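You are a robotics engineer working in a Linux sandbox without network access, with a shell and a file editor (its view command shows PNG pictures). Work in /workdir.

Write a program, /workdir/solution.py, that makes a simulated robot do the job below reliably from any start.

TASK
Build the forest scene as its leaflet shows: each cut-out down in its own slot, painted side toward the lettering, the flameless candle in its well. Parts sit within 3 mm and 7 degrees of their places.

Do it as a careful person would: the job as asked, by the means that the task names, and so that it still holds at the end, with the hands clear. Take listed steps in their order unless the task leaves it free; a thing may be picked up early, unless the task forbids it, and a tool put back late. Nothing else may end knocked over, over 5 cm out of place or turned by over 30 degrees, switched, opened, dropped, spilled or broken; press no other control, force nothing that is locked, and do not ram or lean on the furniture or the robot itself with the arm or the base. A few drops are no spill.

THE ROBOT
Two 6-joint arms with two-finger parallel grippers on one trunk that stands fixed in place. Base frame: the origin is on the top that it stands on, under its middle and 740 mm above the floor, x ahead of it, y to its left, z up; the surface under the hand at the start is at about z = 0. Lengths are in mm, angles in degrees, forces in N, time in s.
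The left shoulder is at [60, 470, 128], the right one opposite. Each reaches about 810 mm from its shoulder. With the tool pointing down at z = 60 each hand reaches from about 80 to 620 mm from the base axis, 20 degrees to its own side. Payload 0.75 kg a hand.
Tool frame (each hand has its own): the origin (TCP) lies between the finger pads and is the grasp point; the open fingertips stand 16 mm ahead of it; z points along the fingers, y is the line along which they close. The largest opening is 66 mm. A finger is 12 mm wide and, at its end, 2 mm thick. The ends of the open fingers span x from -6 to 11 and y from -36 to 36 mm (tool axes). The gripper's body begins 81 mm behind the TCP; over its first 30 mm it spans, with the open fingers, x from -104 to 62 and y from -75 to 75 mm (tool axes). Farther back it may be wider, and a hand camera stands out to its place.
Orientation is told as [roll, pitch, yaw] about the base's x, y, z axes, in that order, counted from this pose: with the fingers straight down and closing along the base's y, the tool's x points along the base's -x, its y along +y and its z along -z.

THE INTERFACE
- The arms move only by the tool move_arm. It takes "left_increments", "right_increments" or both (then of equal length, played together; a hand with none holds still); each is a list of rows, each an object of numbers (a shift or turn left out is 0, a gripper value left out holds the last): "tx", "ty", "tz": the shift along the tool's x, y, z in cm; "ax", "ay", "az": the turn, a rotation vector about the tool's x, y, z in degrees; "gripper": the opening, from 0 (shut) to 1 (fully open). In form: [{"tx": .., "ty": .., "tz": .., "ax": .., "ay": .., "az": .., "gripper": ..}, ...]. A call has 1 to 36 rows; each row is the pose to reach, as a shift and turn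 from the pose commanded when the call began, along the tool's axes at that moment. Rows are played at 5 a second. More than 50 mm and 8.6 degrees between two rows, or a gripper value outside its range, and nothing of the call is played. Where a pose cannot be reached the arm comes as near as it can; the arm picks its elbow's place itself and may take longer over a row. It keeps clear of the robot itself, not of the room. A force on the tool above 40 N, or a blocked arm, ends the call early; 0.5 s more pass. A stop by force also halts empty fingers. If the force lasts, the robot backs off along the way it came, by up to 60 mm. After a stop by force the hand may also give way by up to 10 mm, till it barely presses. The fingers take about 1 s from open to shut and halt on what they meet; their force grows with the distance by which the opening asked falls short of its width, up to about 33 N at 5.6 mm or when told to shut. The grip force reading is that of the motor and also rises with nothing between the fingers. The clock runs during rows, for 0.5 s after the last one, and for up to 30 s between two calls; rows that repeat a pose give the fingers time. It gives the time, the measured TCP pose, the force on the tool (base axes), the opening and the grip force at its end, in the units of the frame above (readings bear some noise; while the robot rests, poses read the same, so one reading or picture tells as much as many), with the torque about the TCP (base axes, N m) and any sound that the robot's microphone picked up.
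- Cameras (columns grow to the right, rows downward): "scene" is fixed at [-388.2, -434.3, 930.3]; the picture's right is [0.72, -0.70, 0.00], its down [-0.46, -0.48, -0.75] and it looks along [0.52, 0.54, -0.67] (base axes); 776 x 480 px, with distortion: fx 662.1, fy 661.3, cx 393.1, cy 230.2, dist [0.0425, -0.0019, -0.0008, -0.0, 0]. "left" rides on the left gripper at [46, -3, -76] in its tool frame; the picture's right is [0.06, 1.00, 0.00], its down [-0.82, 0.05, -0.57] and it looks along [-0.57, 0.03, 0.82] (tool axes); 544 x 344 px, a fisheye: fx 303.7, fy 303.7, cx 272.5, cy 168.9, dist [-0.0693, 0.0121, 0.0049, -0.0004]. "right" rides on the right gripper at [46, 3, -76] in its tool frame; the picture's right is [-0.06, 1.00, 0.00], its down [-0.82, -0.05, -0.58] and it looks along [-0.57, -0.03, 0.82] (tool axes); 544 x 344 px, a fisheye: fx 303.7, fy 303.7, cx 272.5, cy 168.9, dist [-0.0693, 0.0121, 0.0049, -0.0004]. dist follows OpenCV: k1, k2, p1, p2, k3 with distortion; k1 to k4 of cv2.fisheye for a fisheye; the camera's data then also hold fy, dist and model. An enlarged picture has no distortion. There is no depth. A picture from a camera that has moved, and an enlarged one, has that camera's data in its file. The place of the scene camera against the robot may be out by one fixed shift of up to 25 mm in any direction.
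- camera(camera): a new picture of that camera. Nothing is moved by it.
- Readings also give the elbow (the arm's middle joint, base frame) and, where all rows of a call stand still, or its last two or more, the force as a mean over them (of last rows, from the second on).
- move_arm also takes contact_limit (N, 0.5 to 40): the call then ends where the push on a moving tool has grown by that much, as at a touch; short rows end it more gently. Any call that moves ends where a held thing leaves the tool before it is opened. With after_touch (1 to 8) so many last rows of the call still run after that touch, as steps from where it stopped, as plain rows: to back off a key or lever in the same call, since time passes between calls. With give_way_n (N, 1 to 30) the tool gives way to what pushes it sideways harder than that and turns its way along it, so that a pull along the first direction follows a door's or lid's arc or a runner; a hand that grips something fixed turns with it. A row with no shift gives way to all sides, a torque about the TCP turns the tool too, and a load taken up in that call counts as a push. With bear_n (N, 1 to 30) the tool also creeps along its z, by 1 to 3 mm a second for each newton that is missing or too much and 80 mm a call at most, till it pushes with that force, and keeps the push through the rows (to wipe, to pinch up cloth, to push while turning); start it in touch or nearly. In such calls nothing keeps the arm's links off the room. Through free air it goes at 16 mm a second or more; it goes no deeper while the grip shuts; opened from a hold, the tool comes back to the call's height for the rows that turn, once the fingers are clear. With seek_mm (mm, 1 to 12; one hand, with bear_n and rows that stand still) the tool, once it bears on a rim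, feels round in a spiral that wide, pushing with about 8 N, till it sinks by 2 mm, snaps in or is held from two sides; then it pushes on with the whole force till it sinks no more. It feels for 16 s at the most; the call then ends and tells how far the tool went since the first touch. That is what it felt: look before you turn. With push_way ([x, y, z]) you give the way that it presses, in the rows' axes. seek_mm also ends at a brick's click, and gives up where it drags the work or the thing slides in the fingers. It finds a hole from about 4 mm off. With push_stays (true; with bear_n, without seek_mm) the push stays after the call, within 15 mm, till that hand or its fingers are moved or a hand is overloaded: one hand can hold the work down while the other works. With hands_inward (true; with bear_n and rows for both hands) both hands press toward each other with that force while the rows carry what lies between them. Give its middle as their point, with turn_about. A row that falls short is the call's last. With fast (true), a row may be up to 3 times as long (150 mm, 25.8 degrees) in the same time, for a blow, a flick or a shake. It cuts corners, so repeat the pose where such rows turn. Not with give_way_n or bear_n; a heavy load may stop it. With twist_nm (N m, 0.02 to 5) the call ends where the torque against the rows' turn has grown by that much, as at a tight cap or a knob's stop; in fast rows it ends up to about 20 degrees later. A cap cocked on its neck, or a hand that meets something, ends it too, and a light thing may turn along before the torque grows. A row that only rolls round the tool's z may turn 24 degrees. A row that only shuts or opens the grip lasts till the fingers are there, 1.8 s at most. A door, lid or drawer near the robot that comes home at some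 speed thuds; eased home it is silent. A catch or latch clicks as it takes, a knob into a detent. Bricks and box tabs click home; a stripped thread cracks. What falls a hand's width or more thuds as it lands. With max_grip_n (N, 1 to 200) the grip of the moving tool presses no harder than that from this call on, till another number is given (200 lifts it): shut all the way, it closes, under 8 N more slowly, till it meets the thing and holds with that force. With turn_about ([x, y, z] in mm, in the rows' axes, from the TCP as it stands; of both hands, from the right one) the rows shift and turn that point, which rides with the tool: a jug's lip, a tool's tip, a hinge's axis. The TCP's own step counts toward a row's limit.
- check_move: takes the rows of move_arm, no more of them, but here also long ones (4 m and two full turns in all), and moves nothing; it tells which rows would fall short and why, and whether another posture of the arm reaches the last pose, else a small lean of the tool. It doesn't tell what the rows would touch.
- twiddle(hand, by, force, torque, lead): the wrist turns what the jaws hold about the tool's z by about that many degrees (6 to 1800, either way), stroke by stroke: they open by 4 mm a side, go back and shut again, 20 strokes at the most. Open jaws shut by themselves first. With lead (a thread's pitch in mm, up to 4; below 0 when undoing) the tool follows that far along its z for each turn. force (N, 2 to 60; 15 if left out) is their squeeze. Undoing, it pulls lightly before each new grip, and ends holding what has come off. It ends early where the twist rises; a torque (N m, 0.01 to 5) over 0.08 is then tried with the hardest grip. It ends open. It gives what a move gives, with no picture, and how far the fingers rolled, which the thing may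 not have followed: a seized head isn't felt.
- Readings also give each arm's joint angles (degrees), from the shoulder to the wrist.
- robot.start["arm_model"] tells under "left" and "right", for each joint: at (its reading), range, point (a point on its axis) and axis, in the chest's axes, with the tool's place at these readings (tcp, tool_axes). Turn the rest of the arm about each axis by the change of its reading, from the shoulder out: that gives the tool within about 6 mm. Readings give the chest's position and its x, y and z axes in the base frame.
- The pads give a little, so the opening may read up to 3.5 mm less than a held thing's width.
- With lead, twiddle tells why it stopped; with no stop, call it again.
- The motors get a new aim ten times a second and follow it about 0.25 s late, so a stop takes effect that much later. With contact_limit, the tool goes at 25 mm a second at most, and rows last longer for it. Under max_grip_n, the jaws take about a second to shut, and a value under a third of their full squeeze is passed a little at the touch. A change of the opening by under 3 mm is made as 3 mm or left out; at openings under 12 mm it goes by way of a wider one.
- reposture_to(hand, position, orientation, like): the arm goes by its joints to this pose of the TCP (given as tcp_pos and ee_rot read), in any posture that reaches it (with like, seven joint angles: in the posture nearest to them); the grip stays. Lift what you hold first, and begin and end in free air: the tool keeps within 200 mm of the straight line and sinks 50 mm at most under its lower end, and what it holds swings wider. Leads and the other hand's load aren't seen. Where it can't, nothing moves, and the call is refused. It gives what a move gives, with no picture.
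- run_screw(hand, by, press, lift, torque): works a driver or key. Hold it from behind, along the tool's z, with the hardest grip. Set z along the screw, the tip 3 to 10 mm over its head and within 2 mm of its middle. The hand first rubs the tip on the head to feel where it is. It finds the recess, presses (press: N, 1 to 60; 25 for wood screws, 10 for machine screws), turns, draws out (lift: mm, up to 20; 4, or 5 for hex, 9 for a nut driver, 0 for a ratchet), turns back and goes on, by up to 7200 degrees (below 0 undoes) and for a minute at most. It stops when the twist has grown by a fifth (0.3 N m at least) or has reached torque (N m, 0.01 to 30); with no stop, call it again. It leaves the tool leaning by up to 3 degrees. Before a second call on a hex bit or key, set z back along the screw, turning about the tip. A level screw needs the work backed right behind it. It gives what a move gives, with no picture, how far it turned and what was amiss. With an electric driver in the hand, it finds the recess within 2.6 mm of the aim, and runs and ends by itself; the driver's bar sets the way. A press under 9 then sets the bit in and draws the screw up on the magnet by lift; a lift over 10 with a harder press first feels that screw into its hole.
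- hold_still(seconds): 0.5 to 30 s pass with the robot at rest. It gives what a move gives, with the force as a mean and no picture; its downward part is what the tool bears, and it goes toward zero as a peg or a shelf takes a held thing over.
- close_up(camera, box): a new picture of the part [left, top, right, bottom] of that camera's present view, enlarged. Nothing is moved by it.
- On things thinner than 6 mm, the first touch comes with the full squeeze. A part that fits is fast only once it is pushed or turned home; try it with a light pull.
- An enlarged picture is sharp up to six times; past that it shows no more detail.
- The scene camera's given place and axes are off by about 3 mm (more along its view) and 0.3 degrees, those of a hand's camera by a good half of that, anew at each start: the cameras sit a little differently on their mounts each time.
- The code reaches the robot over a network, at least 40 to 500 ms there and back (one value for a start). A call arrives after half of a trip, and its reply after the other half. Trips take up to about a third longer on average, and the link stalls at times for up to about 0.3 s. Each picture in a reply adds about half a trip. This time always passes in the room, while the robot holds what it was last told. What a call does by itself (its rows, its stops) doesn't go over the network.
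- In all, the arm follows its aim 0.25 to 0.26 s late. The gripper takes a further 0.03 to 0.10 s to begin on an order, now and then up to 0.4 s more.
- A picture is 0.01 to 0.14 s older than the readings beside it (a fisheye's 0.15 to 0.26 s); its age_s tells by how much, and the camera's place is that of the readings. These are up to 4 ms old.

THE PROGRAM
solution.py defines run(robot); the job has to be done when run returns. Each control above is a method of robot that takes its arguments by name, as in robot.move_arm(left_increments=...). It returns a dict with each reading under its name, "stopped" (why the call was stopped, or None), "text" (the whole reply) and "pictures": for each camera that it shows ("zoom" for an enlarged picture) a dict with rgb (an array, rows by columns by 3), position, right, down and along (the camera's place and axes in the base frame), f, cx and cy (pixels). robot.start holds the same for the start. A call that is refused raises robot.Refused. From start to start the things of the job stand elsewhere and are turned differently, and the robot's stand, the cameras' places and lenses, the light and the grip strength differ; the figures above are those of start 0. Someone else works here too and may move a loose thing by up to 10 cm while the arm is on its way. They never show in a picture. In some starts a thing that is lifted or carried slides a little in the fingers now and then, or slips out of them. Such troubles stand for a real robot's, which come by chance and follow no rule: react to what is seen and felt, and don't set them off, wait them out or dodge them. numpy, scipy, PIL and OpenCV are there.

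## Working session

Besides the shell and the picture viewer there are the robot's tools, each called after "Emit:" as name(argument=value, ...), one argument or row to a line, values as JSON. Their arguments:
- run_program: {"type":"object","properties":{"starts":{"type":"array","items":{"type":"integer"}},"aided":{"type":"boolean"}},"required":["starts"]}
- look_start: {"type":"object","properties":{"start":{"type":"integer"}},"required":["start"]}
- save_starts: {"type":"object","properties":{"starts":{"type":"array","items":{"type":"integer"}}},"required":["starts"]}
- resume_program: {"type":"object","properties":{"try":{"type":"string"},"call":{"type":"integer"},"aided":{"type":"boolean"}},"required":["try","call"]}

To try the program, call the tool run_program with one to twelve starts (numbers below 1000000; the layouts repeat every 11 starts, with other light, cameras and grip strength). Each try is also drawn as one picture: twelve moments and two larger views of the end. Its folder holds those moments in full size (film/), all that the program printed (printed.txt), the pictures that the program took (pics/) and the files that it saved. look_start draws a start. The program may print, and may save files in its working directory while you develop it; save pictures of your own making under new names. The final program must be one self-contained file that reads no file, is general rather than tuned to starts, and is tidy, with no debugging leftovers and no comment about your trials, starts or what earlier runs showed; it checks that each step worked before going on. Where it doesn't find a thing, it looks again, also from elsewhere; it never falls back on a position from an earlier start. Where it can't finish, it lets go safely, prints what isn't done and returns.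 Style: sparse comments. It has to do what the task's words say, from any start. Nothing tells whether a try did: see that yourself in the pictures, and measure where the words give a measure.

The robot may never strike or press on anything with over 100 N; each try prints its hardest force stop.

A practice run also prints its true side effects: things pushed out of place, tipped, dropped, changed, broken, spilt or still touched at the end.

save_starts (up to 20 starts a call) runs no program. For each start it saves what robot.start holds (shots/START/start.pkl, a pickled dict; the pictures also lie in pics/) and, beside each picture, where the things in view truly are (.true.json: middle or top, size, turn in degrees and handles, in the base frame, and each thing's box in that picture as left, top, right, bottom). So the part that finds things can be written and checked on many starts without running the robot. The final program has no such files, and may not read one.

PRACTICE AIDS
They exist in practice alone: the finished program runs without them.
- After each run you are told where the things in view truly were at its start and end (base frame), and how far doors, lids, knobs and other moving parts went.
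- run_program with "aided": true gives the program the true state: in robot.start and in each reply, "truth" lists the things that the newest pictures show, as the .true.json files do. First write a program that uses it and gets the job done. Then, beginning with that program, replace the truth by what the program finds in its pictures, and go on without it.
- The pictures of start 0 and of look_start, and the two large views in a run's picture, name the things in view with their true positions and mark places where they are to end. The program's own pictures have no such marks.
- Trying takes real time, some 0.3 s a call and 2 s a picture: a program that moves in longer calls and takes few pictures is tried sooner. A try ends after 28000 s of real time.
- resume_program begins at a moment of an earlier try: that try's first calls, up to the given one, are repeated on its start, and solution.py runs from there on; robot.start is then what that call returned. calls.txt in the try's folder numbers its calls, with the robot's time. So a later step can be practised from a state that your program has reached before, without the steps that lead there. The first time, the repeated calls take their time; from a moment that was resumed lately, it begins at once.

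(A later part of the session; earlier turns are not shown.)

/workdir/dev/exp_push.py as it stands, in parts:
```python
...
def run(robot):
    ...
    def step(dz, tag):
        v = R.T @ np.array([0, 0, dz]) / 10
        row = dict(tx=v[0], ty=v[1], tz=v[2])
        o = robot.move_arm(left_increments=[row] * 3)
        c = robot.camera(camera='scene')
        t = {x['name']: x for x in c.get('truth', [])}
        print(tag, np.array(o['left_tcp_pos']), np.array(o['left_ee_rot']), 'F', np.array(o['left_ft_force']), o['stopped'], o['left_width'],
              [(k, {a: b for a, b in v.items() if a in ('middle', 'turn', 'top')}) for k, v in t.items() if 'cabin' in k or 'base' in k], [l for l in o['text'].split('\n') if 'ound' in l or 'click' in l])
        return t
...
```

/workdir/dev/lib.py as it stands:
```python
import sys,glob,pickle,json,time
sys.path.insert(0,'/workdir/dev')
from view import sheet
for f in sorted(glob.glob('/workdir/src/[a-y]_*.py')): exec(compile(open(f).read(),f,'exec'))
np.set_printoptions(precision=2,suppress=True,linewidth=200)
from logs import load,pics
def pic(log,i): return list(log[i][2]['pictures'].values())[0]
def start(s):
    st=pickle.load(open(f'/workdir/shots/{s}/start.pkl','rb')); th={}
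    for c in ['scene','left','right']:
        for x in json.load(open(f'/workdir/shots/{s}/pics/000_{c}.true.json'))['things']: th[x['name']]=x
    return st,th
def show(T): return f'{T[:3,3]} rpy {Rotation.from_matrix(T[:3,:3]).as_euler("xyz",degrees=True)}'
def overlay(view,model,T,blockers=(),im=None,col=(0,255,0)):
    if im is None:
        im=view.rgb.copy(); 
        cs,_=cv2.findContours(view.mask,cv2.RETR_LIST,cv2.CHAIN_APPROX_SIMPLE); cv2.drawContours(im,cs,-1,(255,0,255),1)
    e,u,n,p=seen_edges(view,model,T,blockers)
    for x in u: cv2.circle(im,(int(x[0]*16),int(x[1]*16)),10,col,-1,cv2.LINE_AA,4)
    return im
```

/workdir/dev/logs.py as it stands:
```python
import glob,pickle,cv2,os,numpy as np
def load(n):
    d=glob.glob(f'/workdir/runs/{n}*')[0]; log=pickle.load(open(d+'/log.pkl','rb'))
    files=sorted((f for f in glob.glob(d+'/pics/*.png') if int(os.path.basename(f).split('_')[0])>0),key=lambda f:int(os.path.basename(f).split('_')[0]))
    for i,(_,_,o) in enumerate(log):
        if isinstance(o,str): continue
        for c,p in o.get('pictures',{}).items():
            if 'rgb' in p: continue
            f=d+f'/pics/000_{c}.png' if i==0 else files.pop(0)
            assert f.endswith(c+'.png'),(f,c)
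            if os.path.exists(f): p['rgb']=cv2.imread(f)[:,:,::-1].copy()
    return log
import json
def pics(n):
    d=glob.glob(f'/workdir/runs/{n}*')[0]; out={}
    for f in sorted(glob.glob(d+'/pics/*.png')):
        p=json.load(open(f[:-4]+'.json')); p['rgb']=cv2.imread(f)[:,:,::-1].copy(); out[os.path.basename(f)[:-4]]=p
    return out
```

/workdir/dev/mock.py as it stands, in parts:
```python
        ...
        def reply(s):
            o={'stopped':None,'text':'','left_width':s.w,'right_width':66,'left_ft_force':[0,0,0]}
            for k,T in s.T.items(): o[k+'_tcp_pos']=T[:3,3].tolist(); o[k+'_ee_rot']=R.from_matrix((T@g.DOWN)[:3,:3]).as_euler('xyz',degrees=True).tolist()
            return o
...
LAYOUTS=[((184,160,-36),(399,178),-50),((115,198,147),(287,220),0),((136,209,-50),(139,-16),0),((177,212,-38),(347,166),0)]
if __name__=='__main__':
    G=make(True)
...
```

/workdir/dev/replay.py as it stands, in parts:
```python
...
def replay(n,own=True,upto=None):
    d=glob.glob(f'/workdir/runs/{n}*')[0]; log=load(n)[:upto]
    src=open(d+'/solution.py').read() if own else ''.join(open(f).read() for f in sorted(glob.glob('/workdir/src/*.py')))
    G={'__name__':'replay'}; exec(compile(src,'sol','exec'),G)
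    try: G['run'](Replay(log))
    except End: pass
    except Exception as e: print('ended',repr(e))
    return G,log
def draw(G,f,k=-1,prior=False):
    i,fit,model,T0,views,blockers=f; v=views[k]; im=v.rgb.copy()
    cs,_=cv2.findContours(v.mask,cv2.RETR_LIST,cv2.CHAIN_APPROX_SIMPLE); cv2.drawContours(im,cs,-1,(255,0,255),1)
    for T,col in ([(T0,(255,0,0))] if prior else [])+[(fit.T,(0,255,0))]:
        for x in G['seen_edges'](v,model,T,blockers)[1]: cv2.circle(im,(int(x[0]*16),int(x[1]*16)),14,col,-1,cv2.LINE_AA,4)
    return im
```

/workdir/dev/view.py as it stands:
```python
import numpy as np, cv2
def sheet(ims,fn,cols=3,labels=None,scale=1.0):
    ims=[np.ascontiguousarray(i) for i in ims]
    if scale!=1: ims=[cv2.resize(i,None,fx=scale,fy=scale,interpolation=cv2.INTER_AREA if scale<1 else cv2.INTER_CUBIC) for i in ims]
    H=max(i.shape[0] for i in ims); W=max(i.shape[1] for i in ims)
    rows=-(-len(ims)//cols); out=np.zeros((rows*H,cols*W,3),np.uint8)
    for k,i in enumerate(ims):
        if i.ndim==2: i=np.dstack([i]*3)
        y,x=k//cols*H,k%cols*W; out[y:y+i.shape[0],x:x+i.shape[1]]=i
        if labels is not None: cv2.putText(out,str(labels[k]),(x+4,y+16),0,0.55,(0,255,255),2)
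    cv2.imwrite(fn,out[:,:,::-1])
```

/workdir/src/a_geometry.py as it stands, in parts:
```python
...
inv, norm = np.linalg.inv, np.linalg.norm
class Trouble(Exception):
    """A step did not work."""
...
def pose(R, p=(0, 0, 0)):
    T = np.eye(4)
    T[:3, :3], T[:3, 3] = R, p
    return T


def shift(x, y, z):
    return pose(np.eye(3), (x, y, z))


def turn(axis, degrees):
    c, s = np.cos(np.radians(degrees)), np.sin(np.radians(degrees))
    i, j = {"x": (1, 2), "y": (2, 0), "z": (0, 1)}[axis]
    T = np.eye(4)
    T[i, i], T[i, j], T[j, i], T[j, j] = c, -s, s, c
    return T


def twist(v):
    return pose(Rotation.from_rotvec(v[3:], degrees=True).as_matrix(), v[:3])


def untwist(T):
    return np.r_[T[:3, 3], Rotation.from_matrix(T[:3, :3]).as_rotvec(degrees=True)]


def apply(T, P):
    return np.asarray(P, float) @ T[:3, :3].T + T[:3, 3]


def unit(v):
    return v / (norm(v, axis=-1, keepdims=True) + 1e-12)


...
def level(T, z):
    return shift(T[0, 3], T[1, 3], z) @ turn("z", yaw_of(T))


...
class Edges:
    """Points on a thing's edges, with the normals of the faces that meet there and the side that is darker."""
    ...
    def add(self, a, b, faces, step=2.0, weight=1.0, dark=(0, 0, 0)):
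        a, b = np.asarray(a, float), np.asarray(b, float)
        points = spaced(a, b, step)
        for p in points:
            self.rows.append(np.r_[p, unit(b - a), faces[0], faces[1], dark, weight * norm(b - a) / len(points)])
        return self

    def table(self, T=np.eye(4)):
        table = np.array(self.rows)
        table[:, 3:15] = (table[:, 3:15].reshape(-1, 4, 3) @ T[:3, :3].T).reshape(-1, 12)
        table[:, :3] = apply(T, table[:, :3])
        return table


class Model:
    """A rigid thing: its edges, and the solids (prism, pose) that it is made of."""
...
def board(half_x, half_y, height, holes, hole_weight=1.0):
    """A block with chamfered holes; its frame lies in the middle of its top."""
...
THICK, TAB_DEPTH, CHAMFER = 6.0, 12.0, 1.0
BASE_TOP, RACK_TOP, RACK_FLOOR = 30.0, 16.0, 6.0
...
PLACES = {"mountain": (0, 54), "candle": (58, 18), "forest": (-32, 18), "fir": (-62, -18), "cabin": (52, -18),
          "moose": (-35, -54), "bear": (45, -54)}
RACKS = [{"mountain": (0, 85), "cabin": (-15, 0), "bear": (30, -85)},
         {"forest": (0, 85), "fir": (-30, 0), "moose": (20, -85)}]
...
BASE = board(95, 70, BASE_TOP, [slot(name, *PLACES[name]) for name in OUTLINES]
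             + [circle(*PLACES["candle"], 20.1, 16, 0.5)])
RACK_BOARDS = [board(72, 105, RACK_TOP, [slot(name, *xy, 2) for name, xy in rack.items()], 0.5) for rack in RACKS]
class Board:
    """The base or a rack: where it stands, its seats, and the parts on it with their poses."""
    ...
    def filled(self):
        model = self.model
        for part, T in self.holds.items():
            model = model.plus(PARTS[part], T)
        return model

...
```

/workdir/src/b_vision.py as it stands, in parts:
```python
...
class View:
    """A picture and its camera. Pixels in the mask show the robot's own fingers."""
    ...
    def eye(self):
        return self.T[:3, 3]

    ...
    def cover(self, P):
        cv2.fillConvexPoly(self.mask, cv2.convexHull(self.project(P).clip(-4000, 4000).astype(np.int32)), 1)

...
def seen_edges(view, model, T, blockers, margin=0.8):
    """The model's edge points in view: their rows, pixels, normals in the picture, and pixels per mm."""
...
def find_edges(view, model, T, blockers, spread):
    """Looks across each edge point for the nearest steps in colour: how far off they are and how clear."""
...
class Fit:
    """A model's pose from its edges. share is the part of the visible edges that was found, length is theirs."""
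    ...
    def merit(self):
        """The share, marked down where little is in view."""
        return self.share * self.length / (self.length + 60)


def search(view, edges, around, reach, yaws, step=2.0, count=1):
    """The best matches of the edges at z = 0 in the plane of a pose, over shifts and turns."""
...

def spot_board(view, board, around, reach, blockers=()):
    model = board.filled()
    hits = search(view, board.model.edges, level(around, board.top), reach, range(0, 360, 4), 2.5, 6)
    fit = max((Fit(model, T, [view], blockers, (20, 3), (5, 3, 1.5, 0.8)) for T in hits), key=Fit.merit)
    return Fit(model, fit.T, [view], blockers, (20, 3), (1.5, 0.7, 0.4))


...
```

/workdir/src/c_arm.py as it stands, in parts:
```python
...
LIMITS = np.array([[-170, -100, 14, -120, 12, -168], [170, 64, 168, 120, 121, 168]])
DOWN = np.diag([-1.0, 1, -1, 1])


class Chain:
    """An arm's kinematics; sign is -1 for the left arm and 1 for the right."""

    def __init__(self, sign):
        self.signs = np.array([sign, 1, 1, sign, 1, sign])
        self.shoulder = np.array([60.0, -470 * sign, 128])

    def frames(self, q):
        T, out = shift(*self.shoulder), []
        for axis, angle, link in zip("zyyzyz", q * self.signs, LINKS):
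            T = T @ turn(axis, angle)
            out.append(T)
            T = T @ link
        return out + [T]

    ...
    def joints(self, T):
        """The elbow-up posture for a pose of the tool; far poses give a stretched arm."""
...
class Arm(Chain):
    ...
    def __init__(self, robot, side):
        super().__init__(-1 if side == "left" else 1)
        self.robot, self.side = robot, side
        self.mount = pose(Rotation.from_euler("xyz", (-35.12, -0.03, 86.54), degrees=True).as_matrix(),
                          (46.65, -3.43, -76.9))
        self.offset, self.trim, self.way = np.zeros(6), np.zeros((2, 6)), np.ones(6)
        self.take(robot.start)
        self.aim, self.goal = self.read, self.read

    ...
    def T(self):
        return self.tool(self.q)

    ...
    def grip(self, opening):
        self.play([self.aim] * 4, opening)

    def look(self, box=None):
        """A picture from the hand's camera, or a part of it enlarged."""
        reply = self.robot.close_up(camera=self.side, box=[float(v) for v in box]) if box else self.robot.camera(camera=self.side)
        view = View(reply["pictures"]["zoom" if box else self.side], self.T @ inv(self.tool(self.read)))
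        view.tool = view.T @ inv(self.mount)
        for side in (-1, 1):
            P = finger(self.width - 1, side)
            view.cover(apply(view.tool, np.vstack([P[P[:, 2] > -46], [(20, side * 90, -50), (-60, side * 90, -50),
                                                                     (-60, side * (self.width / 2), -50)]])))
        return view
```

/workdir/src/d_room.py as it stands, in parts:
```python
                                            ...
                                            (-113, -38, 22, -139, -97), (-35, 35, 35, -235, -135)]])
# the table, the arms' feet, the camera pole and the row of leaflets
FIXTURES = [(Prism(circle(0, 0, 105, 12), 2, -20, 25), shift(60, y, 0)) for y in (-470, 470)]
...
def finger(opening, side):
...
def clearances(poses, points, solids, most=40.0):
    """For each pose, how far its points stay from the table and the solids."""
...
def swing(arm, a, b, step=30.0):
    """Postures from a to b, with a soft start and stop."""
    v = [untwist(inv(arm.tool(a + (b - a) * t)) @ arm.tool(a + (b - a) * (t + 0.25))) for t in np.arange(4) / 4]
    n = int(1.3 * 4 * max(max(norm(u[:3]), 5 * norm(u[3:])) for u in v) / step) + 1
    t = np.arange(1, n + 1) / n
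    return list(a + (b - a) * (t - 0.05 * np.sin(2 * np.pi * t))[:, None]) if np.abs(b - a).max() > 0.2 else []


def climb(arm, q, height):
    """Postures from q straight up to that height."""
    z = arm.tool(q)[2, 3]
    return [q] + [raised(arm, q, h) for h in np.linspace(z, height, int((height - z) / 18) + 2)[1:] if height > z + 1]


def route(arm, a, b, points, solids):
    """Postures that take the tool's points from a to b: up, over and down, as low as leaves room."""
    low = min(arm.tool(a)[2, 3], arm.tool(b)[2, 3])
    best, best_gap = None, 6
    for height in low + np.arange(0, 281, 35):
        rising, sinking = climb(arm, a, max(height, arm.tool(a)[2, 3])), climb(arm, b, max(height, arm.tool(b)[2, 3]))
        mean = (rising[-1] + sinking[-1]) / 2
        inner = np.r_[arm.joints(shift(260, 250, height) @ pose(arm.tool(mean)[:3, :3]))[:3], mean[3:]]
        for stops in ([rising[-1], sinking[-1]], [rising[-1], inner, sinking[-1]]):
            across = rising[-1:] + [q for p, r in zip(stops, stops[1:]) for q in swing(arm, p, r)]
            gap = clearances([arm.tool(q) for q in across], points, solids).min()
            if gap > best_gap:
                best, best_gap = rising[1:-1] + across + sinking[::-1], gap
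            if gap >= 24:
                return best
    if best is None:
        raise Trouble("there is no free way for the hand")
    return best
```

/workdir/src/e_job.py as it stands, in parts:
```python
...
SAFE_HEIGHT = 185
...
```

View /tmp/s.png

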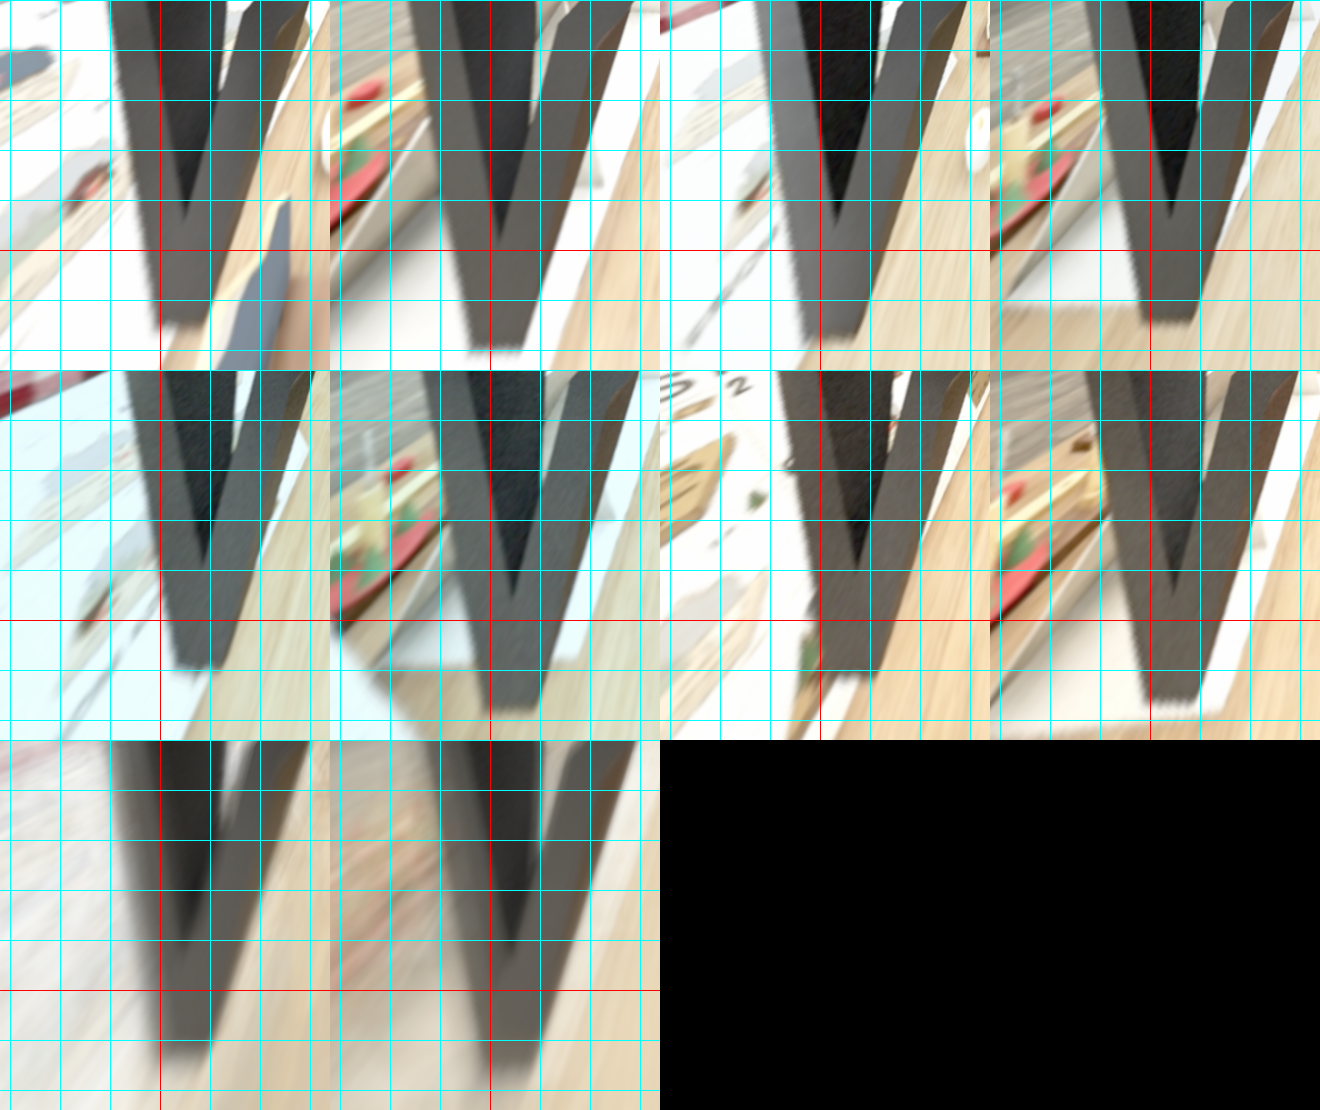

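```bash
cd /workdir && cat > dev/fingers.py <<'E'
exec(open('/workdir/dev/lib.py').read())
mount=pose(Rotation.from_euler("xyz", (-35.12, -0.03, 86.54), degrees=True).as_matrix(),(46.65, -3.43, -76.9))
def outline_model(corners, sides_=(-1,1)):
    e=Edges()
    for side in sides_:
        P=np.array(corners,float)*(1,side,1); 
        for a,b in zip(P,P[1:]):
            n=(0,np.sign(0.5-(abs(P[0,1])>32))*side,0)
            e.add(a,b,((0,1,0),(0,-1,0)),step=1.5,dark=np.cross((0,1,0),b-a))
    return Model(e.table(),[])
def resid(v,m,T):
    e,u,n,p=seen_edges(v,m,T,())
    J,place,clear,sig,w=find_edges(v,m,T,(),0.4)
    k=np.argmax(clear*np.exp(-0.5*(place/1.0)**2),1); r=place[np.arange(len(k)),k]; c=clear[np.arange(len(k)),k]
    return e,J,r,c
def refine(corners,items,free,loose,spreads):
    corners=np.array(corners,float)
    for it in range(5):
        rows=[];offs=[];sh=[]
        for v,T0,sd in items:
            m=outline_model(corners,sd); f=Fit(m,T0,[v],(),loose,spreads); offs.append(untwist(inv(T0)@f.T)); sh.append(f.share)
            e,J,r,c=resid(v,m,f.T)
            for ei,Ji,ri,ci in zip(e,J,r,c):
                if ci<0.5 or abs(ri)>1.5: continue
                p=ei[:3]*(1,np.sign(ei[1]),1)
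                d=[norm(np.cross(p-a,unit(b-a))) for a,b in zip(corners,corners[1:])]; k=int(np.argmin(d)); a,b=corners[k],corners[k+1]; t=(p-a)@(b-a)/norm(b-a)**2
                row=np.zeros((len(corners),3)); row[k]=(1-t)*Ji[:3]; row[k+1]=t*Ji[:3]; rows.append(np.r_[row.ravel()[free],ri])
        rows=np.array(rows); A,b=rows[:,:-1],rows[:,-1]
        dx=np.linalg.solve(A.T@A+2*np.eye(len(free)),A.T@b); corners.reshape(-1)[free]+=dx
        offs=np.array(offs); med=np.median(offs,0) if len(items[0][2])==1 else offs.mean(0)
        corners[:,0]+=med[0]+np.radians(med[4])*corners[:,2]; corners[:,2]+=med[2]-np.radians(med[4])*corners[:,0]
    return corners,offs,sh,b.std()
items=[]
for s in range(20):
    st,_=start(s); v=View(st['pictures']['left']); v.T=mount; items.append((v,np.eye(4),(-1,1)))
c,offs,sh,rs=refine([(-8.5,33,-35),(-1,33,15),(9.5,33,15),(24.5,33,-35)],items,[0,3,5,6,8,9],(3,0.2),(2,1,0.5,0.3,0.2))
print(c,rs); print(np.c_[offs,sh]); print(offs.mean(0),offs.std(0))
data=pickle.load(open('/tmp/station.pkl','rb')); items=[]
for d in data:
    v=View(d['pic']); v.T=d['Tcam']; tool=d['T']@inv(d['hold'])@twist(offs[int(d['run'].split('start')[1])]); side=np.sign(apply(inv(tool),v.eye)[1]); items.append((v,tool,(side,)))
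c,offs,sh,rs=refine([(-20,27,-30),(-1.3,5.5,16),(8.7,5.5,16),(17.5,27,-30)],items,[0,3,5,6,8,9],(6,0.1,6,0.1,4,0.1),(3,1.5,0.7,0.4))
print(c,rs)
for d,o,s in zip(data,offs,sh): print(d['run'],d['name'],o[[0,2,4]],round(s,2),d['width'])
E
python3 dev/fingers.py
```

```text
[[ -9.78  33.   -33.14]
 [ -1.5   33.    16.34]
 [  8.8   33.    16.19]
 [ 24.34  33.   -33.03]] 0.11214753214401242
[[ 0.55  0.57 -3.44 -0.25 -0.05  0.14  0.99]
 [ 1.57 -0.86 -0.04 -0.07  0.18  0.08  0.98]
 [-1.21 -1.01  2.08 -0.26 -0.07  0.29  1.  ]
 [-0.22  0.08  0.41 -0.29  0.02  0.29  0.99]
 [-0.49 -0.12 -2.05 -0.14 -0.15  0.02  1.  ]
 [-0.85  0.45  0.32 -0.22 -0.09  0.18  1.  ]
 [ 0.23 -1.18 -0.65 -0.11  0.04  0.11  0.99]
 [ 0.51 -1.46 -0.36 -0.13  0.05  0.16  1.  ]
 [ 1.8  -1.57 -1.73 -0.11  0.2   0.19  1.  ]
 [-1.93 -1.52  0.91 -0.1  -0.23  0.08  0.99]
 [ 1.3  -0.94 -1.59 -0.14  0.11  0.12  0.99]
 [-0.13 -2.94  1.95 -0.08  0.05  0.12  1.  ]
 [-0.5  -0.02  0.86 -0.21 -0.04  0.13  0.99]
 [-0.93 -1.82  2.92 -0.01 -0.06  0.04  0.99]
 [ 0.09  0.37  1.69 -0.22  0.09  0.2   0.91]
 [ 0.13 -0.01 -0.95 -0.14 -0.04  0.15  1.  ]
 [ 0.47 -0.39 -1.26 -0.1   0.02  0.09  0.99]
 [-0.22 -0.81  1.46 -0.07 -0.01  0.04  1.  ]
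 [ 0.51  2.25 -1.35 -0.34  0.05  0.22  0.99]
 [-0.59 -0.68  0.09 -0.15 -0.12  0.14  1.  ]]
[ 0.01 -0.58 -0.04 -0.16 -0.    0.14] [0.9  1.08 1.58 0.08 0.1  0.07]
[[-19.12  27.   -30.33]
 [ -1.33   5.5   16.33]
 [  8.65   5.5   16.4 ]
 [ 17.78  27.   -29.78]] 0.13779780860463375
018_start2 mountain [-0.61 -0.02 -0.24] 1.0 4.9
018_start2 forest [-0.4   0.35  0.07] 1.0 5.1
018_start2 fir [-0.22  0.71  0.04] 0.97 5.3
018_start2 cabin [-0.36  0.4   0.65] 1.0 4.8
018_start2 moose [ 0.15 -0.45 -0.43] 1.0 5.3
018_start2 bear [-0.04 -1.33  0.16] 1.0 5.1
018_start8 mountain [-0.44  0.14 -0.19] 1.0 5.0
018_start8 forest [ 0.2   0.35 -0.19] 1.0 5.2
018_start8 fir [ 0.07  0.73 -0.04] 0.99 5.5
018_start8 cabin [0.17 0.34 0.48] 0.99 4.8
018_start8 moose [ 0.94 -1.19 -2.86] 1.0 5.2
018_start8 bear [ 0.37 -1.13  0.03] 1.0 4.8
018_start10 mountain [-0.43 -0.37 -0.21] 1.0 4.8
018_start10 forest [ 0.   -0.37  0.02] 1.0 5.2
018_start10 fir [0.36 0.28 0.36] 1.0 5.6
018_start10 cabin [-0.1  -0.01  0.78] 1.0 4.8
018_start10 moose [ 0.12 -1.15  0.  ] 0.99 5.2
```

```bash
cd /workdir && for s in 2 8 10; do echo "--- $s"; grep -E '====|at 18|dipped|\] home \[|!!|REFUSED' runs/018_start$s/debug.txt | sed -E 's/ +/ /g; s/ grasp.*//; s/base \[.*//; s/F \[[^]]*\]//; s/^\[[0-9]*\] //' | paste -sd' ' | sed 's/====/\n/g' | cut -c1-330; done
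```

```text
--- 2

 mountain at 18 [ -0.48 0.10 17.39 -0.34 0.28 0.19]  T 2 -0 foot 18 tilt 5  dipped 0 [ -0.19 0.27 -4.24 -0.18 0.10 -0.09]   home [ 0.83 0.01 0.55 -0.06 -0.12 -0.11]   
 candle at 18 [ -0.47 -1.23 18.65 0.23 -0.18 -0.02]  T -1 -1 foot 17 tilt 0  dipped 0 [ 0.33 0.25 -4.11 0.02 -0.12 -0.17]   home [ 0.27 0.05 3.52 -0.16 0.04 -0.25]   
 forest at 18 [ 1.68 -2.66 14.49 -0.09 -0.23 -0.03]  T 2 -3 foot 14 tilt 6  dipped 0 [ -1.20 0.08 -4.97 -0.12 0.08 0.18]   home [ -1.06 1.54 5.42 0.37 0.42 0.31]   
 fir at 18 [ 1.04 -2.81 16.30 -0.15 0.00 -0.41]  T -9 -4 foot 13 tilt 14  dipped 0 [ -0.68 0.11 -4.67 -0.11 0.15 0.02]   home [ -0.05 0.72 2.48 0.28 0.08 0.23]   
 cabin at 18 [ -0.45 -0.65 19.37 0.07 -0.05 0.22]  T 2 -1 foot 18 tilt 10  dipped 0 [ -0.22 0.61 -5.21 0.18 0.15 0.01]   home [ 0.47 0.67 1.50 0.28 -0.08 -0.03]   
 moose at 18 [ 0.23 0.94 19.72 -0.30 -0.27 0.28]  T 5 2 foot 18 tilt 11  dipped 0 [ 0.68 0.65 -5.22 0.21 0.08 0.16]   home [ -0.51 0.55 2.22 0.15 0.14 0.01]   
 bear at 18 [ -2.09 -1.27 19.14 -0.50 0.22 0.27]  T -2 -1 foot 18 tilt 13  dipped 0 [ -0.68 0.60 -4.39 0.29 -0.09 -0.02]   home [ 0.09 0.62 3.10 0.10 -0.02 -0.09]  
--- 8

 mountain at 18 [ -0.12 0.08 15.90 -0.45 -0.10 0.55]  T 1 -2 foot 17 tilt 4  dipped 0 [ 0.47 -0.31 -5.32 -0.12 -0.19 0.11]   home [ 1.08 -0.15 0.82 -0.06 -0.26 -0.07]   
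 candle at 18 [ -0.93 -0.28 17.98 0.32 0.17 0.14]  T -1 -0 foot 17 tilt 0  dipped 0 [ 0.10 -0.11 -4.85 -0.00 -0.07 -0.14]   home [ 0.09 0.22 3.39 -0.15 0.30 0.07]   
 forest at 18 [ -0.35 -2.49 13.27 -0.27 0.11 -0.13]  T 2 -3 foot 12 tilt 6  dipped 0 [ -0.24 -0.53 -5.09 -0.12 0.04 0.13]   home [ -0.38 -0.11 1.61 0.04 0.17 0.21]   
 fir at 18 [ 0.66 2.81 20.23 0.36 -0.30 -0.05]  T 10 3 foot 18 tilt 13  dipped 0 [ 1.03 -0.21 -4.69 0.18 0.01 0.07]   home [ 0.40 0.36 2.05 -0.15 0.11 0.04]   
 cabin at 18 [ -1.59 0.91 17.98 -0.49 -0.38 0.50]  T 1 0 foot 18 tilt 9  dipped 0 [ 0.08 0.18 -5.03 -0.19 0.24 -0.27]   home [ -0.36 0.49 2.35 0.10 0.09 -0.24]   
 moose at 18 [ -1.63 -0.49 22.25 0.03 0.30 0.44]  T 5 -2 foot 19 tilt 13  dipped 0 [ 0.03 0.22 -4.61 0.42 0.12 0.16]   home [ -0.21 0.89 2.73 0.11 0.30 0.01]   
 bear at 18 [ -0.74 -2.21 17.94 0.11 -0.07 0.44]  T -5 -3 foot 15 tilt 12  dipped 0 [ -0.43 0.09 -4.02 -0.08 -0.07 0.11]   home [ -0.49 0.30 3.30 -0.01 -0.04 0.17]  
--- 10

 mountain at 18 [ -0.62 1.31 18.31 -0.05 0.21 -0.46]  T -4 1 foot 18 tilt 5  dipped 0 [ 0.80 -0.76 -5.78 -0.03 -0.16 -0.08]   home [ -0.28 0.59 0.23 -0.09 -0.10 -0.23]   
 candle at 18 [ -0.30 0.90 16.89 -0.67 -0.23 -0.08]  T -1 -0 foot 15 tilt 0  dipped 0 [ -0.24 0.32 -5.25 0.12 -0.14 -0.30]   home [ -0.93 -0.34 3.41 -0.12 0.25 -0.14]   
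 forest at 18 [ 0.44 -1.53 15.81 -0.61 -0.02 -0.64]  T 3 0 foot 13 tilt 6  dipped 0 [ -0.42 0.02 -4.96 -0.03 -0.06 -0.17]   home [ 0.50 0.27 2.62 0.05 -0.23 -0.10]   
 fir at 18 [ -0.24 1.67 17.69 0.19 0.04 -0.12]  T -9 2 foot 15 tilt 13  dipped 0 [ 0.48 -0.15 -5.20 0.20 -0.27 0.10]   home [ -1.82 0.03 2.42 0.05 0.28 0.05]   
 cabin at 18 [ -1.27 1.18 19.61 -0.47 -0.08 -0.26]  T 2 1 foot 21 tilt 9  dipped 0 [ -0.41 0.75 -4.87 0.06 -0.14 0.31]   home [ -0.76 0.55 2.15 0.12 0.19 0.16]   
 moose
```

```bash
cd /workdir && cat > /tmp/a.py <<'E'
import sys,pickle; sys.path.insert(0,'/workdir/dev')
from replay import *
G,log=replay('018_start7')
fits=G['DBG']['fits']; ims=[]
for i in (15,21,7):
    fs=[f for f in fits if f[0]==i]
    for f in fs: print(i,G['_show'](f[3]),'->',G['_show'](f[1].T),round(f[1].share,2),round(f[1].length))
    f=fs[-1]; v=f[4][0]
    if i!=7:
        T=G['shift'](285,397,16)@G['turn']('z',-90); t=G['Fit'](f[2],T,[v],(),(20,3),(5,3,1.5,.8,.4)); print('true',G['_show'](t.T),t.share,t.length)
        ims+=[draw(G,f),draw(G,(0,t,f[2],T,[v],()))]
sheet([i[:230,130:430] for i in ims],'/tmp/s.png',2,scale=2.5)
E
python3 /tmp/a.py
```

```text
ended Trouble('the rack is not found')
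15 [284.00 394.38  16.00] [  0.00   0.00 -90.29] -> [282.99 394.70  15.03] [  4.47  -0.15 -89.60] 0.64 1480
15 [284.00 394.38  16.00] [  0.00   0.00  89.71] -> [287.23 393.73   5.12] [ -0.90   3.59  91.44] 0.51 1805
15 [283.86 366.88  16.00] [  0.00   0.00  85.71] -> [288.83 364.75  -4.60] [ -1.16   0.81  90.55] 0.44 1830
15 [371.50 393.94  16.00] [  0.00   0.00  89.71] -> [373.07 390.82  14.52] [  1.21   6.40  86.35] 0.35 1866
15 [208.16 229.76  16.00] [  0.00   0.00 129.71] -> [205.60 226.94   5.41] [  5.74   2.86 131.06] 0.39 1192
15 [306.50 394.27  16.00] [  0.00   0.00  89.71] -> [300.91 395.04  14.89] [  2.69   1.09  89.46] 0.4 1932
15 [282.99 394.70  15.03] [  4.47  -0.15 -89.60] -> [283.97 394.64  13.80] [  5.13   0.06 -90.44] 0.53 1500
true [283.36 394.83  14.98] [  4.95  -0.05 -90.05] 0.5252974983611878 1470.9970600513143
21 [285.00 395.00  16.00] [  0.00   0.00 -92.00] -> [282.13 395.65  18.10] [  3.55  -0.55 -88.93] 0.71 1347
21 [285.00 395.00  16.00] [  0.00   0.00  88.00] -> [283.32 395.46  14.33] [  1.92   3.10  89.51] 0.54 1618
21 [210.00 227.50  16.00] [  0.00   0.00 128.00] -> [206.53 225.71   7.62] [  4.38   1.37 128.96] 0.37 977
21 [267.50 275.00  16.00] [  0.00   0.00 128.00] -> [262.75 287.78  35.87] [ -2.68  -3.00 126.94] 0.45 1118
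21 [320.00 250.00  16.00] [  0.00   0.00 -92.00] -> [322.70 251.46  13.56] [  2.54   3.90 -89.30] 0.36 1030
21 [307.50 395.00  16.00] [  0.00   0.00  88.00] -> [297.35 394.48  15.24] [  3.69   0.29  88.48] 0.42 1838
21 [282.13 395.65  18.10] [  3.55  -0.55 -88.93] -> [282.39 395.63  17.23] [  3.68  -1.17 -89.12] 0.61 1318
true [282.35 395.63  17.48] [  3.62  -1.03 -89.06] 0.6065468236015402 1314.5563166601005
7 [295.00  10.00  16.00] [  0.00   0.00  88.00] -> [297.14   6.28  15.18] [ -5.79  -1.26  92.60] 0.63 2356
7 [292.50  10.00  16.00] [  0.00   0.00 -92.00] -> [298.58   5.24  14.11] [  2.40   1.19 -90.65] 0.83 1865
7 [260.00 200.00  16.00] [  0.00   0.00 124.00] -> [256.04 206.17  24.24] [ -2.63   2.30 127.12] 0.3 1905
7 [210.00 165.00  16.00] [  0.00   0.00 -56.00] -> [219.58 159.44   4.33] [ -3.09   1.34 -57.84] 0.31 1541
7 [275.00  12.50  16.00] [  0.00   0.00  88.00] -> [279.54  12.23  13.96] [  0.48   3.22  87.53] 0.48 2398
7 [260.00 200.00  16.00] [  0.00   0.00 -56.00] -> [255.92 212.85  37.28] [ -0.09   2.17 -54.48] 0.36 1613
7 [298.58   5.24  14.11] [  2.40   1.19 -90.65] -> [298.87   4.94  13.75] [  2.45   1.15 -90.58] 0.71 1865
```

View /tmp/s.png

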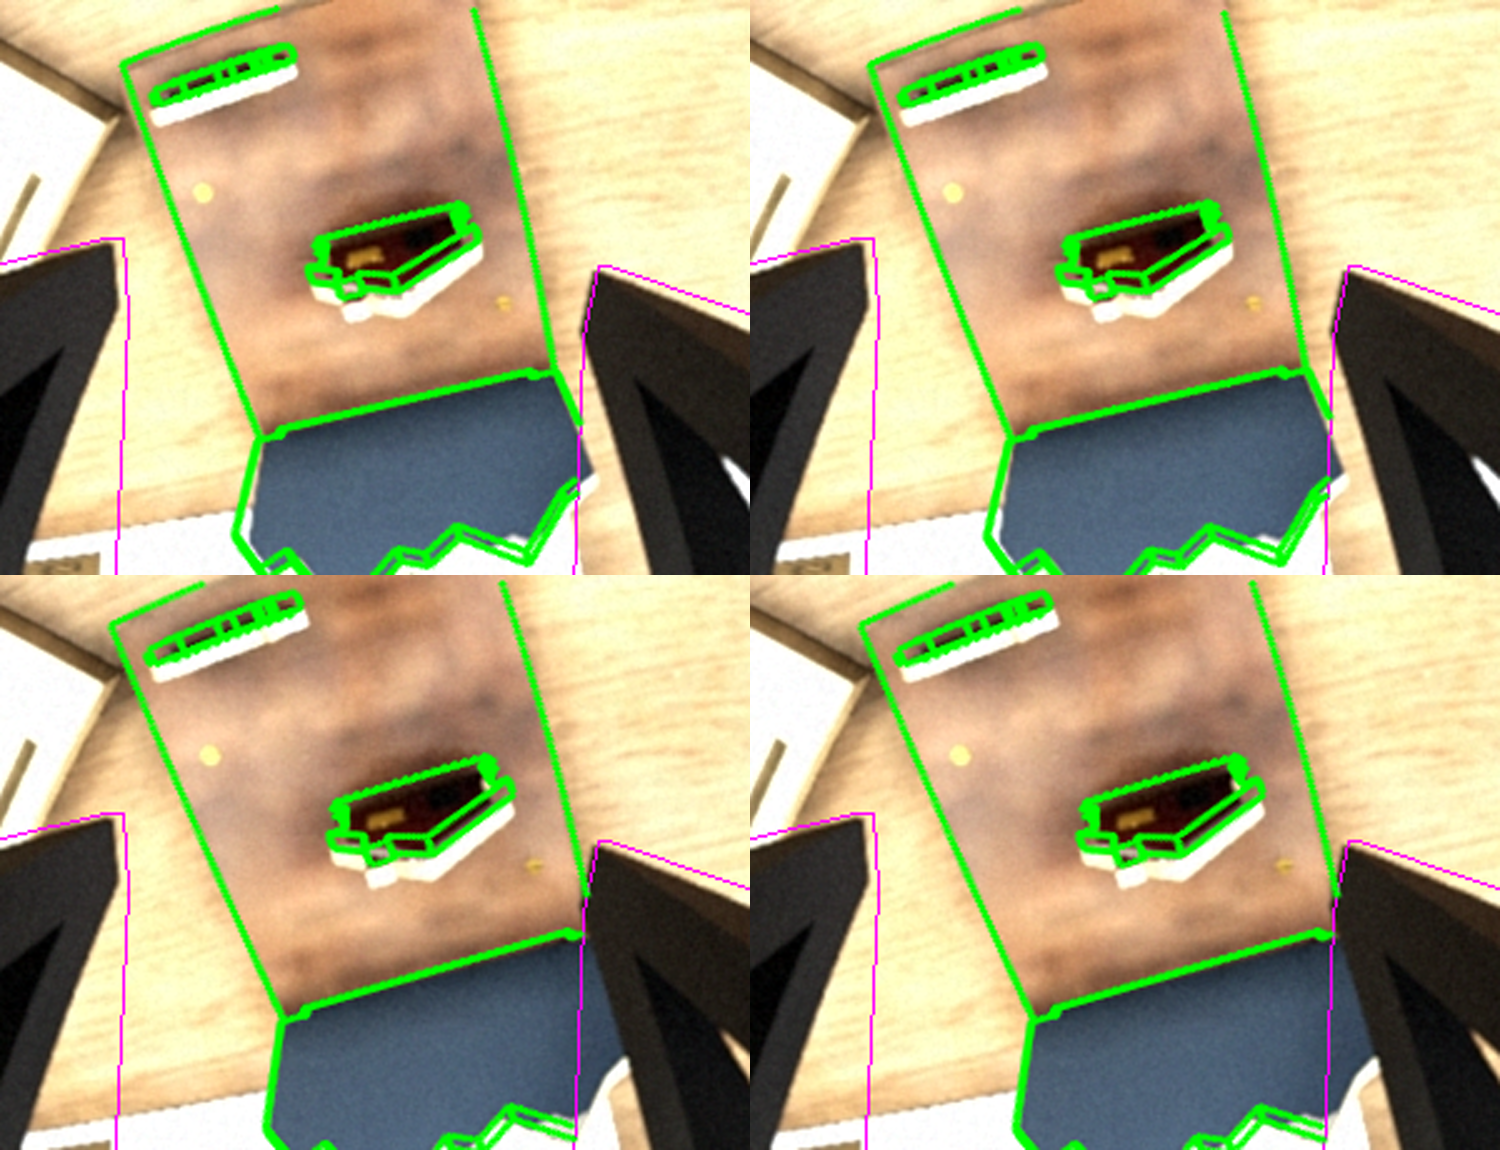

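```bash
cd /workdir && cat > dev/bench_board.py <<'E'
exec(open('/workdir/dev/lib.py').read())
import os
class R: pass
def cases():
    out=[]
    for d in sorted(glob.glob('/workdir/runs/01[1-9]_*')):
        n=os.path.basename(d)
        if n[:3] in ('012','013','014','015','016') or not os.path.exists(d+'/log.pkl'): continue
        try: log=load(n)
        except Exception as e: print(n,'skip',repr(e)[:50]); continue
        s=int(n.split('start')[1]); st,th=start(s); b=th['slotted scene base']; y0=th['mountain cut-out'].get('centre',th['mountain cut-out'].get('middle'))[1]-400
        c=b.get('centre',b.get('middle')); W=[shift(c[0],c[1],30)@turn('z',b['yaw'] if 'yaw' in b else b['turn']),shift(290,400+y0,16)@turn('z',-90),shift(290,y0,16)@turn('z',-90)]
        for i,(f,k,o) in enumerate(log[:30]):
            if f=='camera' and k['camera']=='left':
                if o['left_tcp_pos'][2]<190 if 'left_tcp_pos' in o else False: break
                v=View(o['pictures']['left'])
                if v.eye[2]<250: break
                tool=v.T@inv(pose(Rotation.from_euler("xyz", (-35.12, -0.03, 86.54), degrees=True).as_matrix(),(46.65, -3.43, -76.9)))
                for side in (-1,1):
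                    P=finger(65,side); v.cover(apply(tool,np.vstack([P[P[:,2]>-46],[(20,side*90,-50),(-60,side*90,-50),(-60,side*33,-50)]])))
                aim=apply(tool,(46-0.36*320,0,0.93*320-77))
                j=int(np.argmin([norm(T[:2,3]-aim[:2]) for T in W]))
                if norm(W[j][:2,3]-aim[:2])<90: out.append((n,i,v,j,W[j],shift(*aim)))
    return out
boards=[Board("base", BASE, BASE_TOP, PLACES, TAB_DEPTH)]+[Board("rack", m, RACK_TOP, r, RACK_TOP - RACK_FLOOR, True) for m, r in zip(RACK_BOARDS, RACKS)]
if __name__=='__main__':
    C=cases(); print(len(C)); res=[]; t=time.time()
    for n,i,v,j,W,aim in C:
        f=spot_board(v,boards[j],aim,160); e=untwist(inv(W)@f.T); res.append((j,f.merit()))
        if f.merit()<0.72 or abs(e[5])>8: print(n,i,j,round(f.merit(),2),e)
    res=np.array(res); print([np.round(np.percentile(res[res[:,0]==j,1],[0,10,50]),2) for j in range(3)],(time.time()-t)/len(C))
E
python3 dev/bench_board.py
```

```text
45
017_start2 10 1 0.68 [13.48  4.06 -0.    1.19 -2.62  1.23]
018_start2 11 1 0.68 [13.39  3.89 -0.12  1.2  -2.6   1.2 ]
018_start7 5 1 0.67 [-11.9    5.19   0.98   0.9    2.66  -0.17]
018_start7 15 1 0.62 [-11.86   4.47   0.36   0.81   2.78  -0.1 ]
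018_start7 21 1 0.63 [-10.85   4.39   0.25   0.7    2.46  -0.37]
018_start9 5 1 0.58 [-33.76  10.35  12.91   2.6    4.64   1.91]
018_start9 15 2 0.58 [-9.31 20.66 -3.3   2.11  3.22 -0.35]
[array([0.74, 0.81, 0.89]), array([0.58, 0.62, 0.72]), array([0.58, 0.73, 0.78])] 1.1033756097157796
```

```bash
cd /workdir && python3 - <<'E'
p='src/b_vision.py'; s=open(p).read()
s=s.replace('''def spot_board(view, board, around, reach, blockers=()):
    model = board.filled()
    hits = search(view, board.model.edges, level(around, board.top), reach, range(0, 360, 4), 2.5, 6)
    fit = max((Fit(model, T, [view], blockers, (20, 3), (5, 3, 1.5, 0.8)) for T in hits), key=Fit.merit)
    return Fit(model, fit.T, [view], blockers, (20, 3), (1.5, 0.7, 0.4))
''','''def polish(model, T, views, blockers, loose, jolts, spreads=(1.5, 1, 0.7, 0.4)):
    """The best fit from several starts, since one edge of a thin plate is easily taken for the other."""
    starts = [T] + [T @ twist(np.multiply(sign, jolt)) for jolt in jolts for sign in (-1, 1)]
    return max((Fit(model, T, views, blockers, loose, spreads, start) for start in starts), key=Fit.merit)


def spot_board(view, board, around, reach, blockers=()):
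    model = board.filled()
    hits = search(view, board.model.edges, level(around, board.top), reach, range(0, 360, 4), 2.5, 6)
    fit = max((Fit(model, T, [view], blockers, (20, 3), (5, 3, 1.5, 0.8)) for T in hits), key=Fit.merit)
    jolts = [(0, 0, 0, 3, 0, 0), (0, 3.5, 0, 0, 0, 0), (0, 2, 0, -3, 0, 0)]
    for _ in range(2):
        fit = polish(model, fit.T, [view], blockers, (20, 3), jolts)
    return fit
''')
open(p,'w').write(s)
E
python3 dev/bench_board.py
```

```text
45
017_start2 10 1 0.69 [13.47  4.05  0.01  1.19 -2.63  1.22]
018_start2 11 1 0.69 [13.4   3.89 -0.11  1.21 -2.6   1.2 ]
018_start7 5 1 0.68 [-11.9    5.18   1.01   0.89   2.66  -0.17]
018_start7 15 1 0.62 [-11.87   4.47   0.37   0.82   2.79  -0.1 ]
018_start7 21 1 0.64 [-10.86   4.38   0.27   0.7    2.45  -0.38]
[array([0.74, 0.81, 0.89]), array([0.62, 0.65, 0.76]), array([0.73, 0.74, 0.78])] 1.6190861331091986
```

```bash
cd /workdir && grep -h 'fit\[.*base ' runs/018_start{2,8,10}/debug.txt runs/017_start{1,2,3}/debug.txt | awk '{for(i=1;i<=NF;i++){if($i=="share")s=$(i+1); if($i=="len")l=$(i+1)}; split($1,a,/[][]/); if(a[2]>14) print s,l}' | sort -n | awk '{v[NR]=$0} END{print NR; for(i=1;i<=12;i++)printf "%s | ",v[i]; print v[int(NR/4)], v[int(NR/2)]}'
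grep -h 'fit\[.*model ' runs/018_start{2,8,10}/debug.txt runs/017_start{1,2,3}/debug.txt | awk '{for(i=1;i<=NF;i++){if($i=="share")s=$(i+1); if($i=="len")l=$(i+1)}; split($1,a,/[][]/); if(a[2]>13) print s,l}' | sort -n | awk '{v[NR]=$0} END{print NR; for(i=1;i<=12;i++)printf "%s | ",v[i]; print v[int(NR/4)], v[int(NR/2)]}'
python3 - <<'E'
p='/workdir/src/c_arm.py'; s=open(p).read()
s=s.replace('''        self.mount = pose(Rotation.from_euler("xyz", (-35.12, -0.03, 86.54), degrees=True).as_matrix(),
                          (46.65, -3.43, -76.9))
''','''        sign = self.signs[0]
        self.mount = shift(46.65, 3.43 * sign, -76.9) @ turn("z", 90 + 3.46 * sign) @ turn("x", -35.12)
        self.play_in_mount = np.eye(4)
''')
s=s.replace('''        view = View(reply["pictures"]["zoom" if box else self.side], self.T @ inv(self.tool(self.read)))
        view.tool = view.T @ inv(self.mount)
''','''        view = View(reply["pictures"]["zoom" if box else self.side], self.T @ inv(self.tool(self.read) @ self.askew))
        view.tool = view.T @ inv(self.mount) @ self.askew
''').replace("self.play_in_mount","self.askew")
s+='''
    def align(self):
        """Finds how the camera really sits, from its picture of the open fingers."""
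        self.grip(66)
        view = self.look()
        view.mask[:] = 0
        fit = Fit(JAWS, view.tool, [view], (), (3, 0.2), (2, 1, 0.5, 0.3, 0.2))
        if fit.share > 0.7:
            self.askew = self.askew @ inv(view.tool) @ fit.T
        return fit.share > 0.7
'''
s=s.replace('''DOWN = np.diag([-1.0, 1, -1, 1])
''','''DOWN = np.diag([-1.0, 1, -1, 1])


def finger_outline(corners, signs):
    edges = Edges()
    for sign in signs:
        P = np.multiply(corners, (1, sign, 1))
        for a, b in zip(P, P[1:]):
            edges.add(a, b, ((0, 1, 0), (0, -1, 0)), step=1.5, dark=np.cross((0, 1, 0), b - a))
    return Model(edges.table(), [])


# the open fingers as their own camera sees them, and either finger on a cut-out as it is seen from outside
JAWS = finger_outline([(-9.8, 33, -33), (-1.5, 33, 16.3), (8.8, 33, 16.2), (24.3, 33, -33)], (-1, 1))
FLANKS = {sign: finger_outline([(-19, 27, -30), (-1.35, 5.5, 16.35), (8.65, 5.5, 16.35), (17.8, 27, -30)], [sign])
          for sign in (-1, 1)}
''')
open(p,'w').write(s)
p='/workdir/src/d_room.py'; s=open(p).read()
i=s.index('def route(')
s=s[:i]+'''def route(arm, a, b, points, solids):
    """Postures that take the tool's points from a to b: up, over everything and down."""
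    safe = SAFE_HEIGHT - min((points @ arm.tool(q)[2, :3]).min() for q in (a, b))
    best, best_gap = None, 6
    for height in safe + np.array([0, 35, -35, 70, -70, -105]):
        rising, sinking = climb(arm, a, height), climb(arm, b, height)
        drawn_in = [T for leg in (rising, sinking) for T in map(arm.tool, leg) if norm((T - arm.tool(leg[0]))[:2, 3]) > 3]
        most = clearances(drawn_in, points, solids).min() + 8 if drawn_in else np.inf
        mean = (rising[-1] + sinking[-1]) / 2
        inner = np.r_[arm.joints(shift(*MIDFIELD, height) @ pose(arm.tool(mean)[:3, :3]))[:3], mean[3:]]
        for stops in ([rising[-1], sinking[-1]], [rising[-1], inner, sinking[-1]]):
            across = rising[-1:] + [q for p, r in zip(stops, stops[1:]) for q in swing(arm, p, r)]
            gap = min(most, clearances([arm.tool(q) for q in across], points, solids).min())
            if gap > best_gap + 1:
                best, best_gap = rising[1:-1] + across + sinking[::-1], gap
            if gap >= 20:
                return best
    if best is None:
        raise Trouble("there is no free way for the hand")
    return best
'''
s=s.replace('''# the table, the arms' feet, the camera pole and the row of leaflets''','''SAFE_HEIGHT, MIDFIELD = 185, (260, 230)
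# the arms' feet, the camera pole and the row of leaflets''')
open(p,'w').write(s)
E
```

```text
246
0.00 0 | 0.76 706 | 0.77 1008 | 0.77 411 | 0.79 1036 | 0.79 1076 | 0.79 360 | 0.79 469 | 0.79 742 | 0.79 752 | 0.80 440 | 0.80 445 | 0.84 465 0.87 504
99
0.71 320 | 0.75 748 | 0.76 719 | 0.76 914 | 0.78 736 | 0.79 734 | 0.79 738 | 0.79 743 | 0.79 755 | 0.80 593 | 0.80 596 | 0.80 715 | 0.82 676 0.85 495
```

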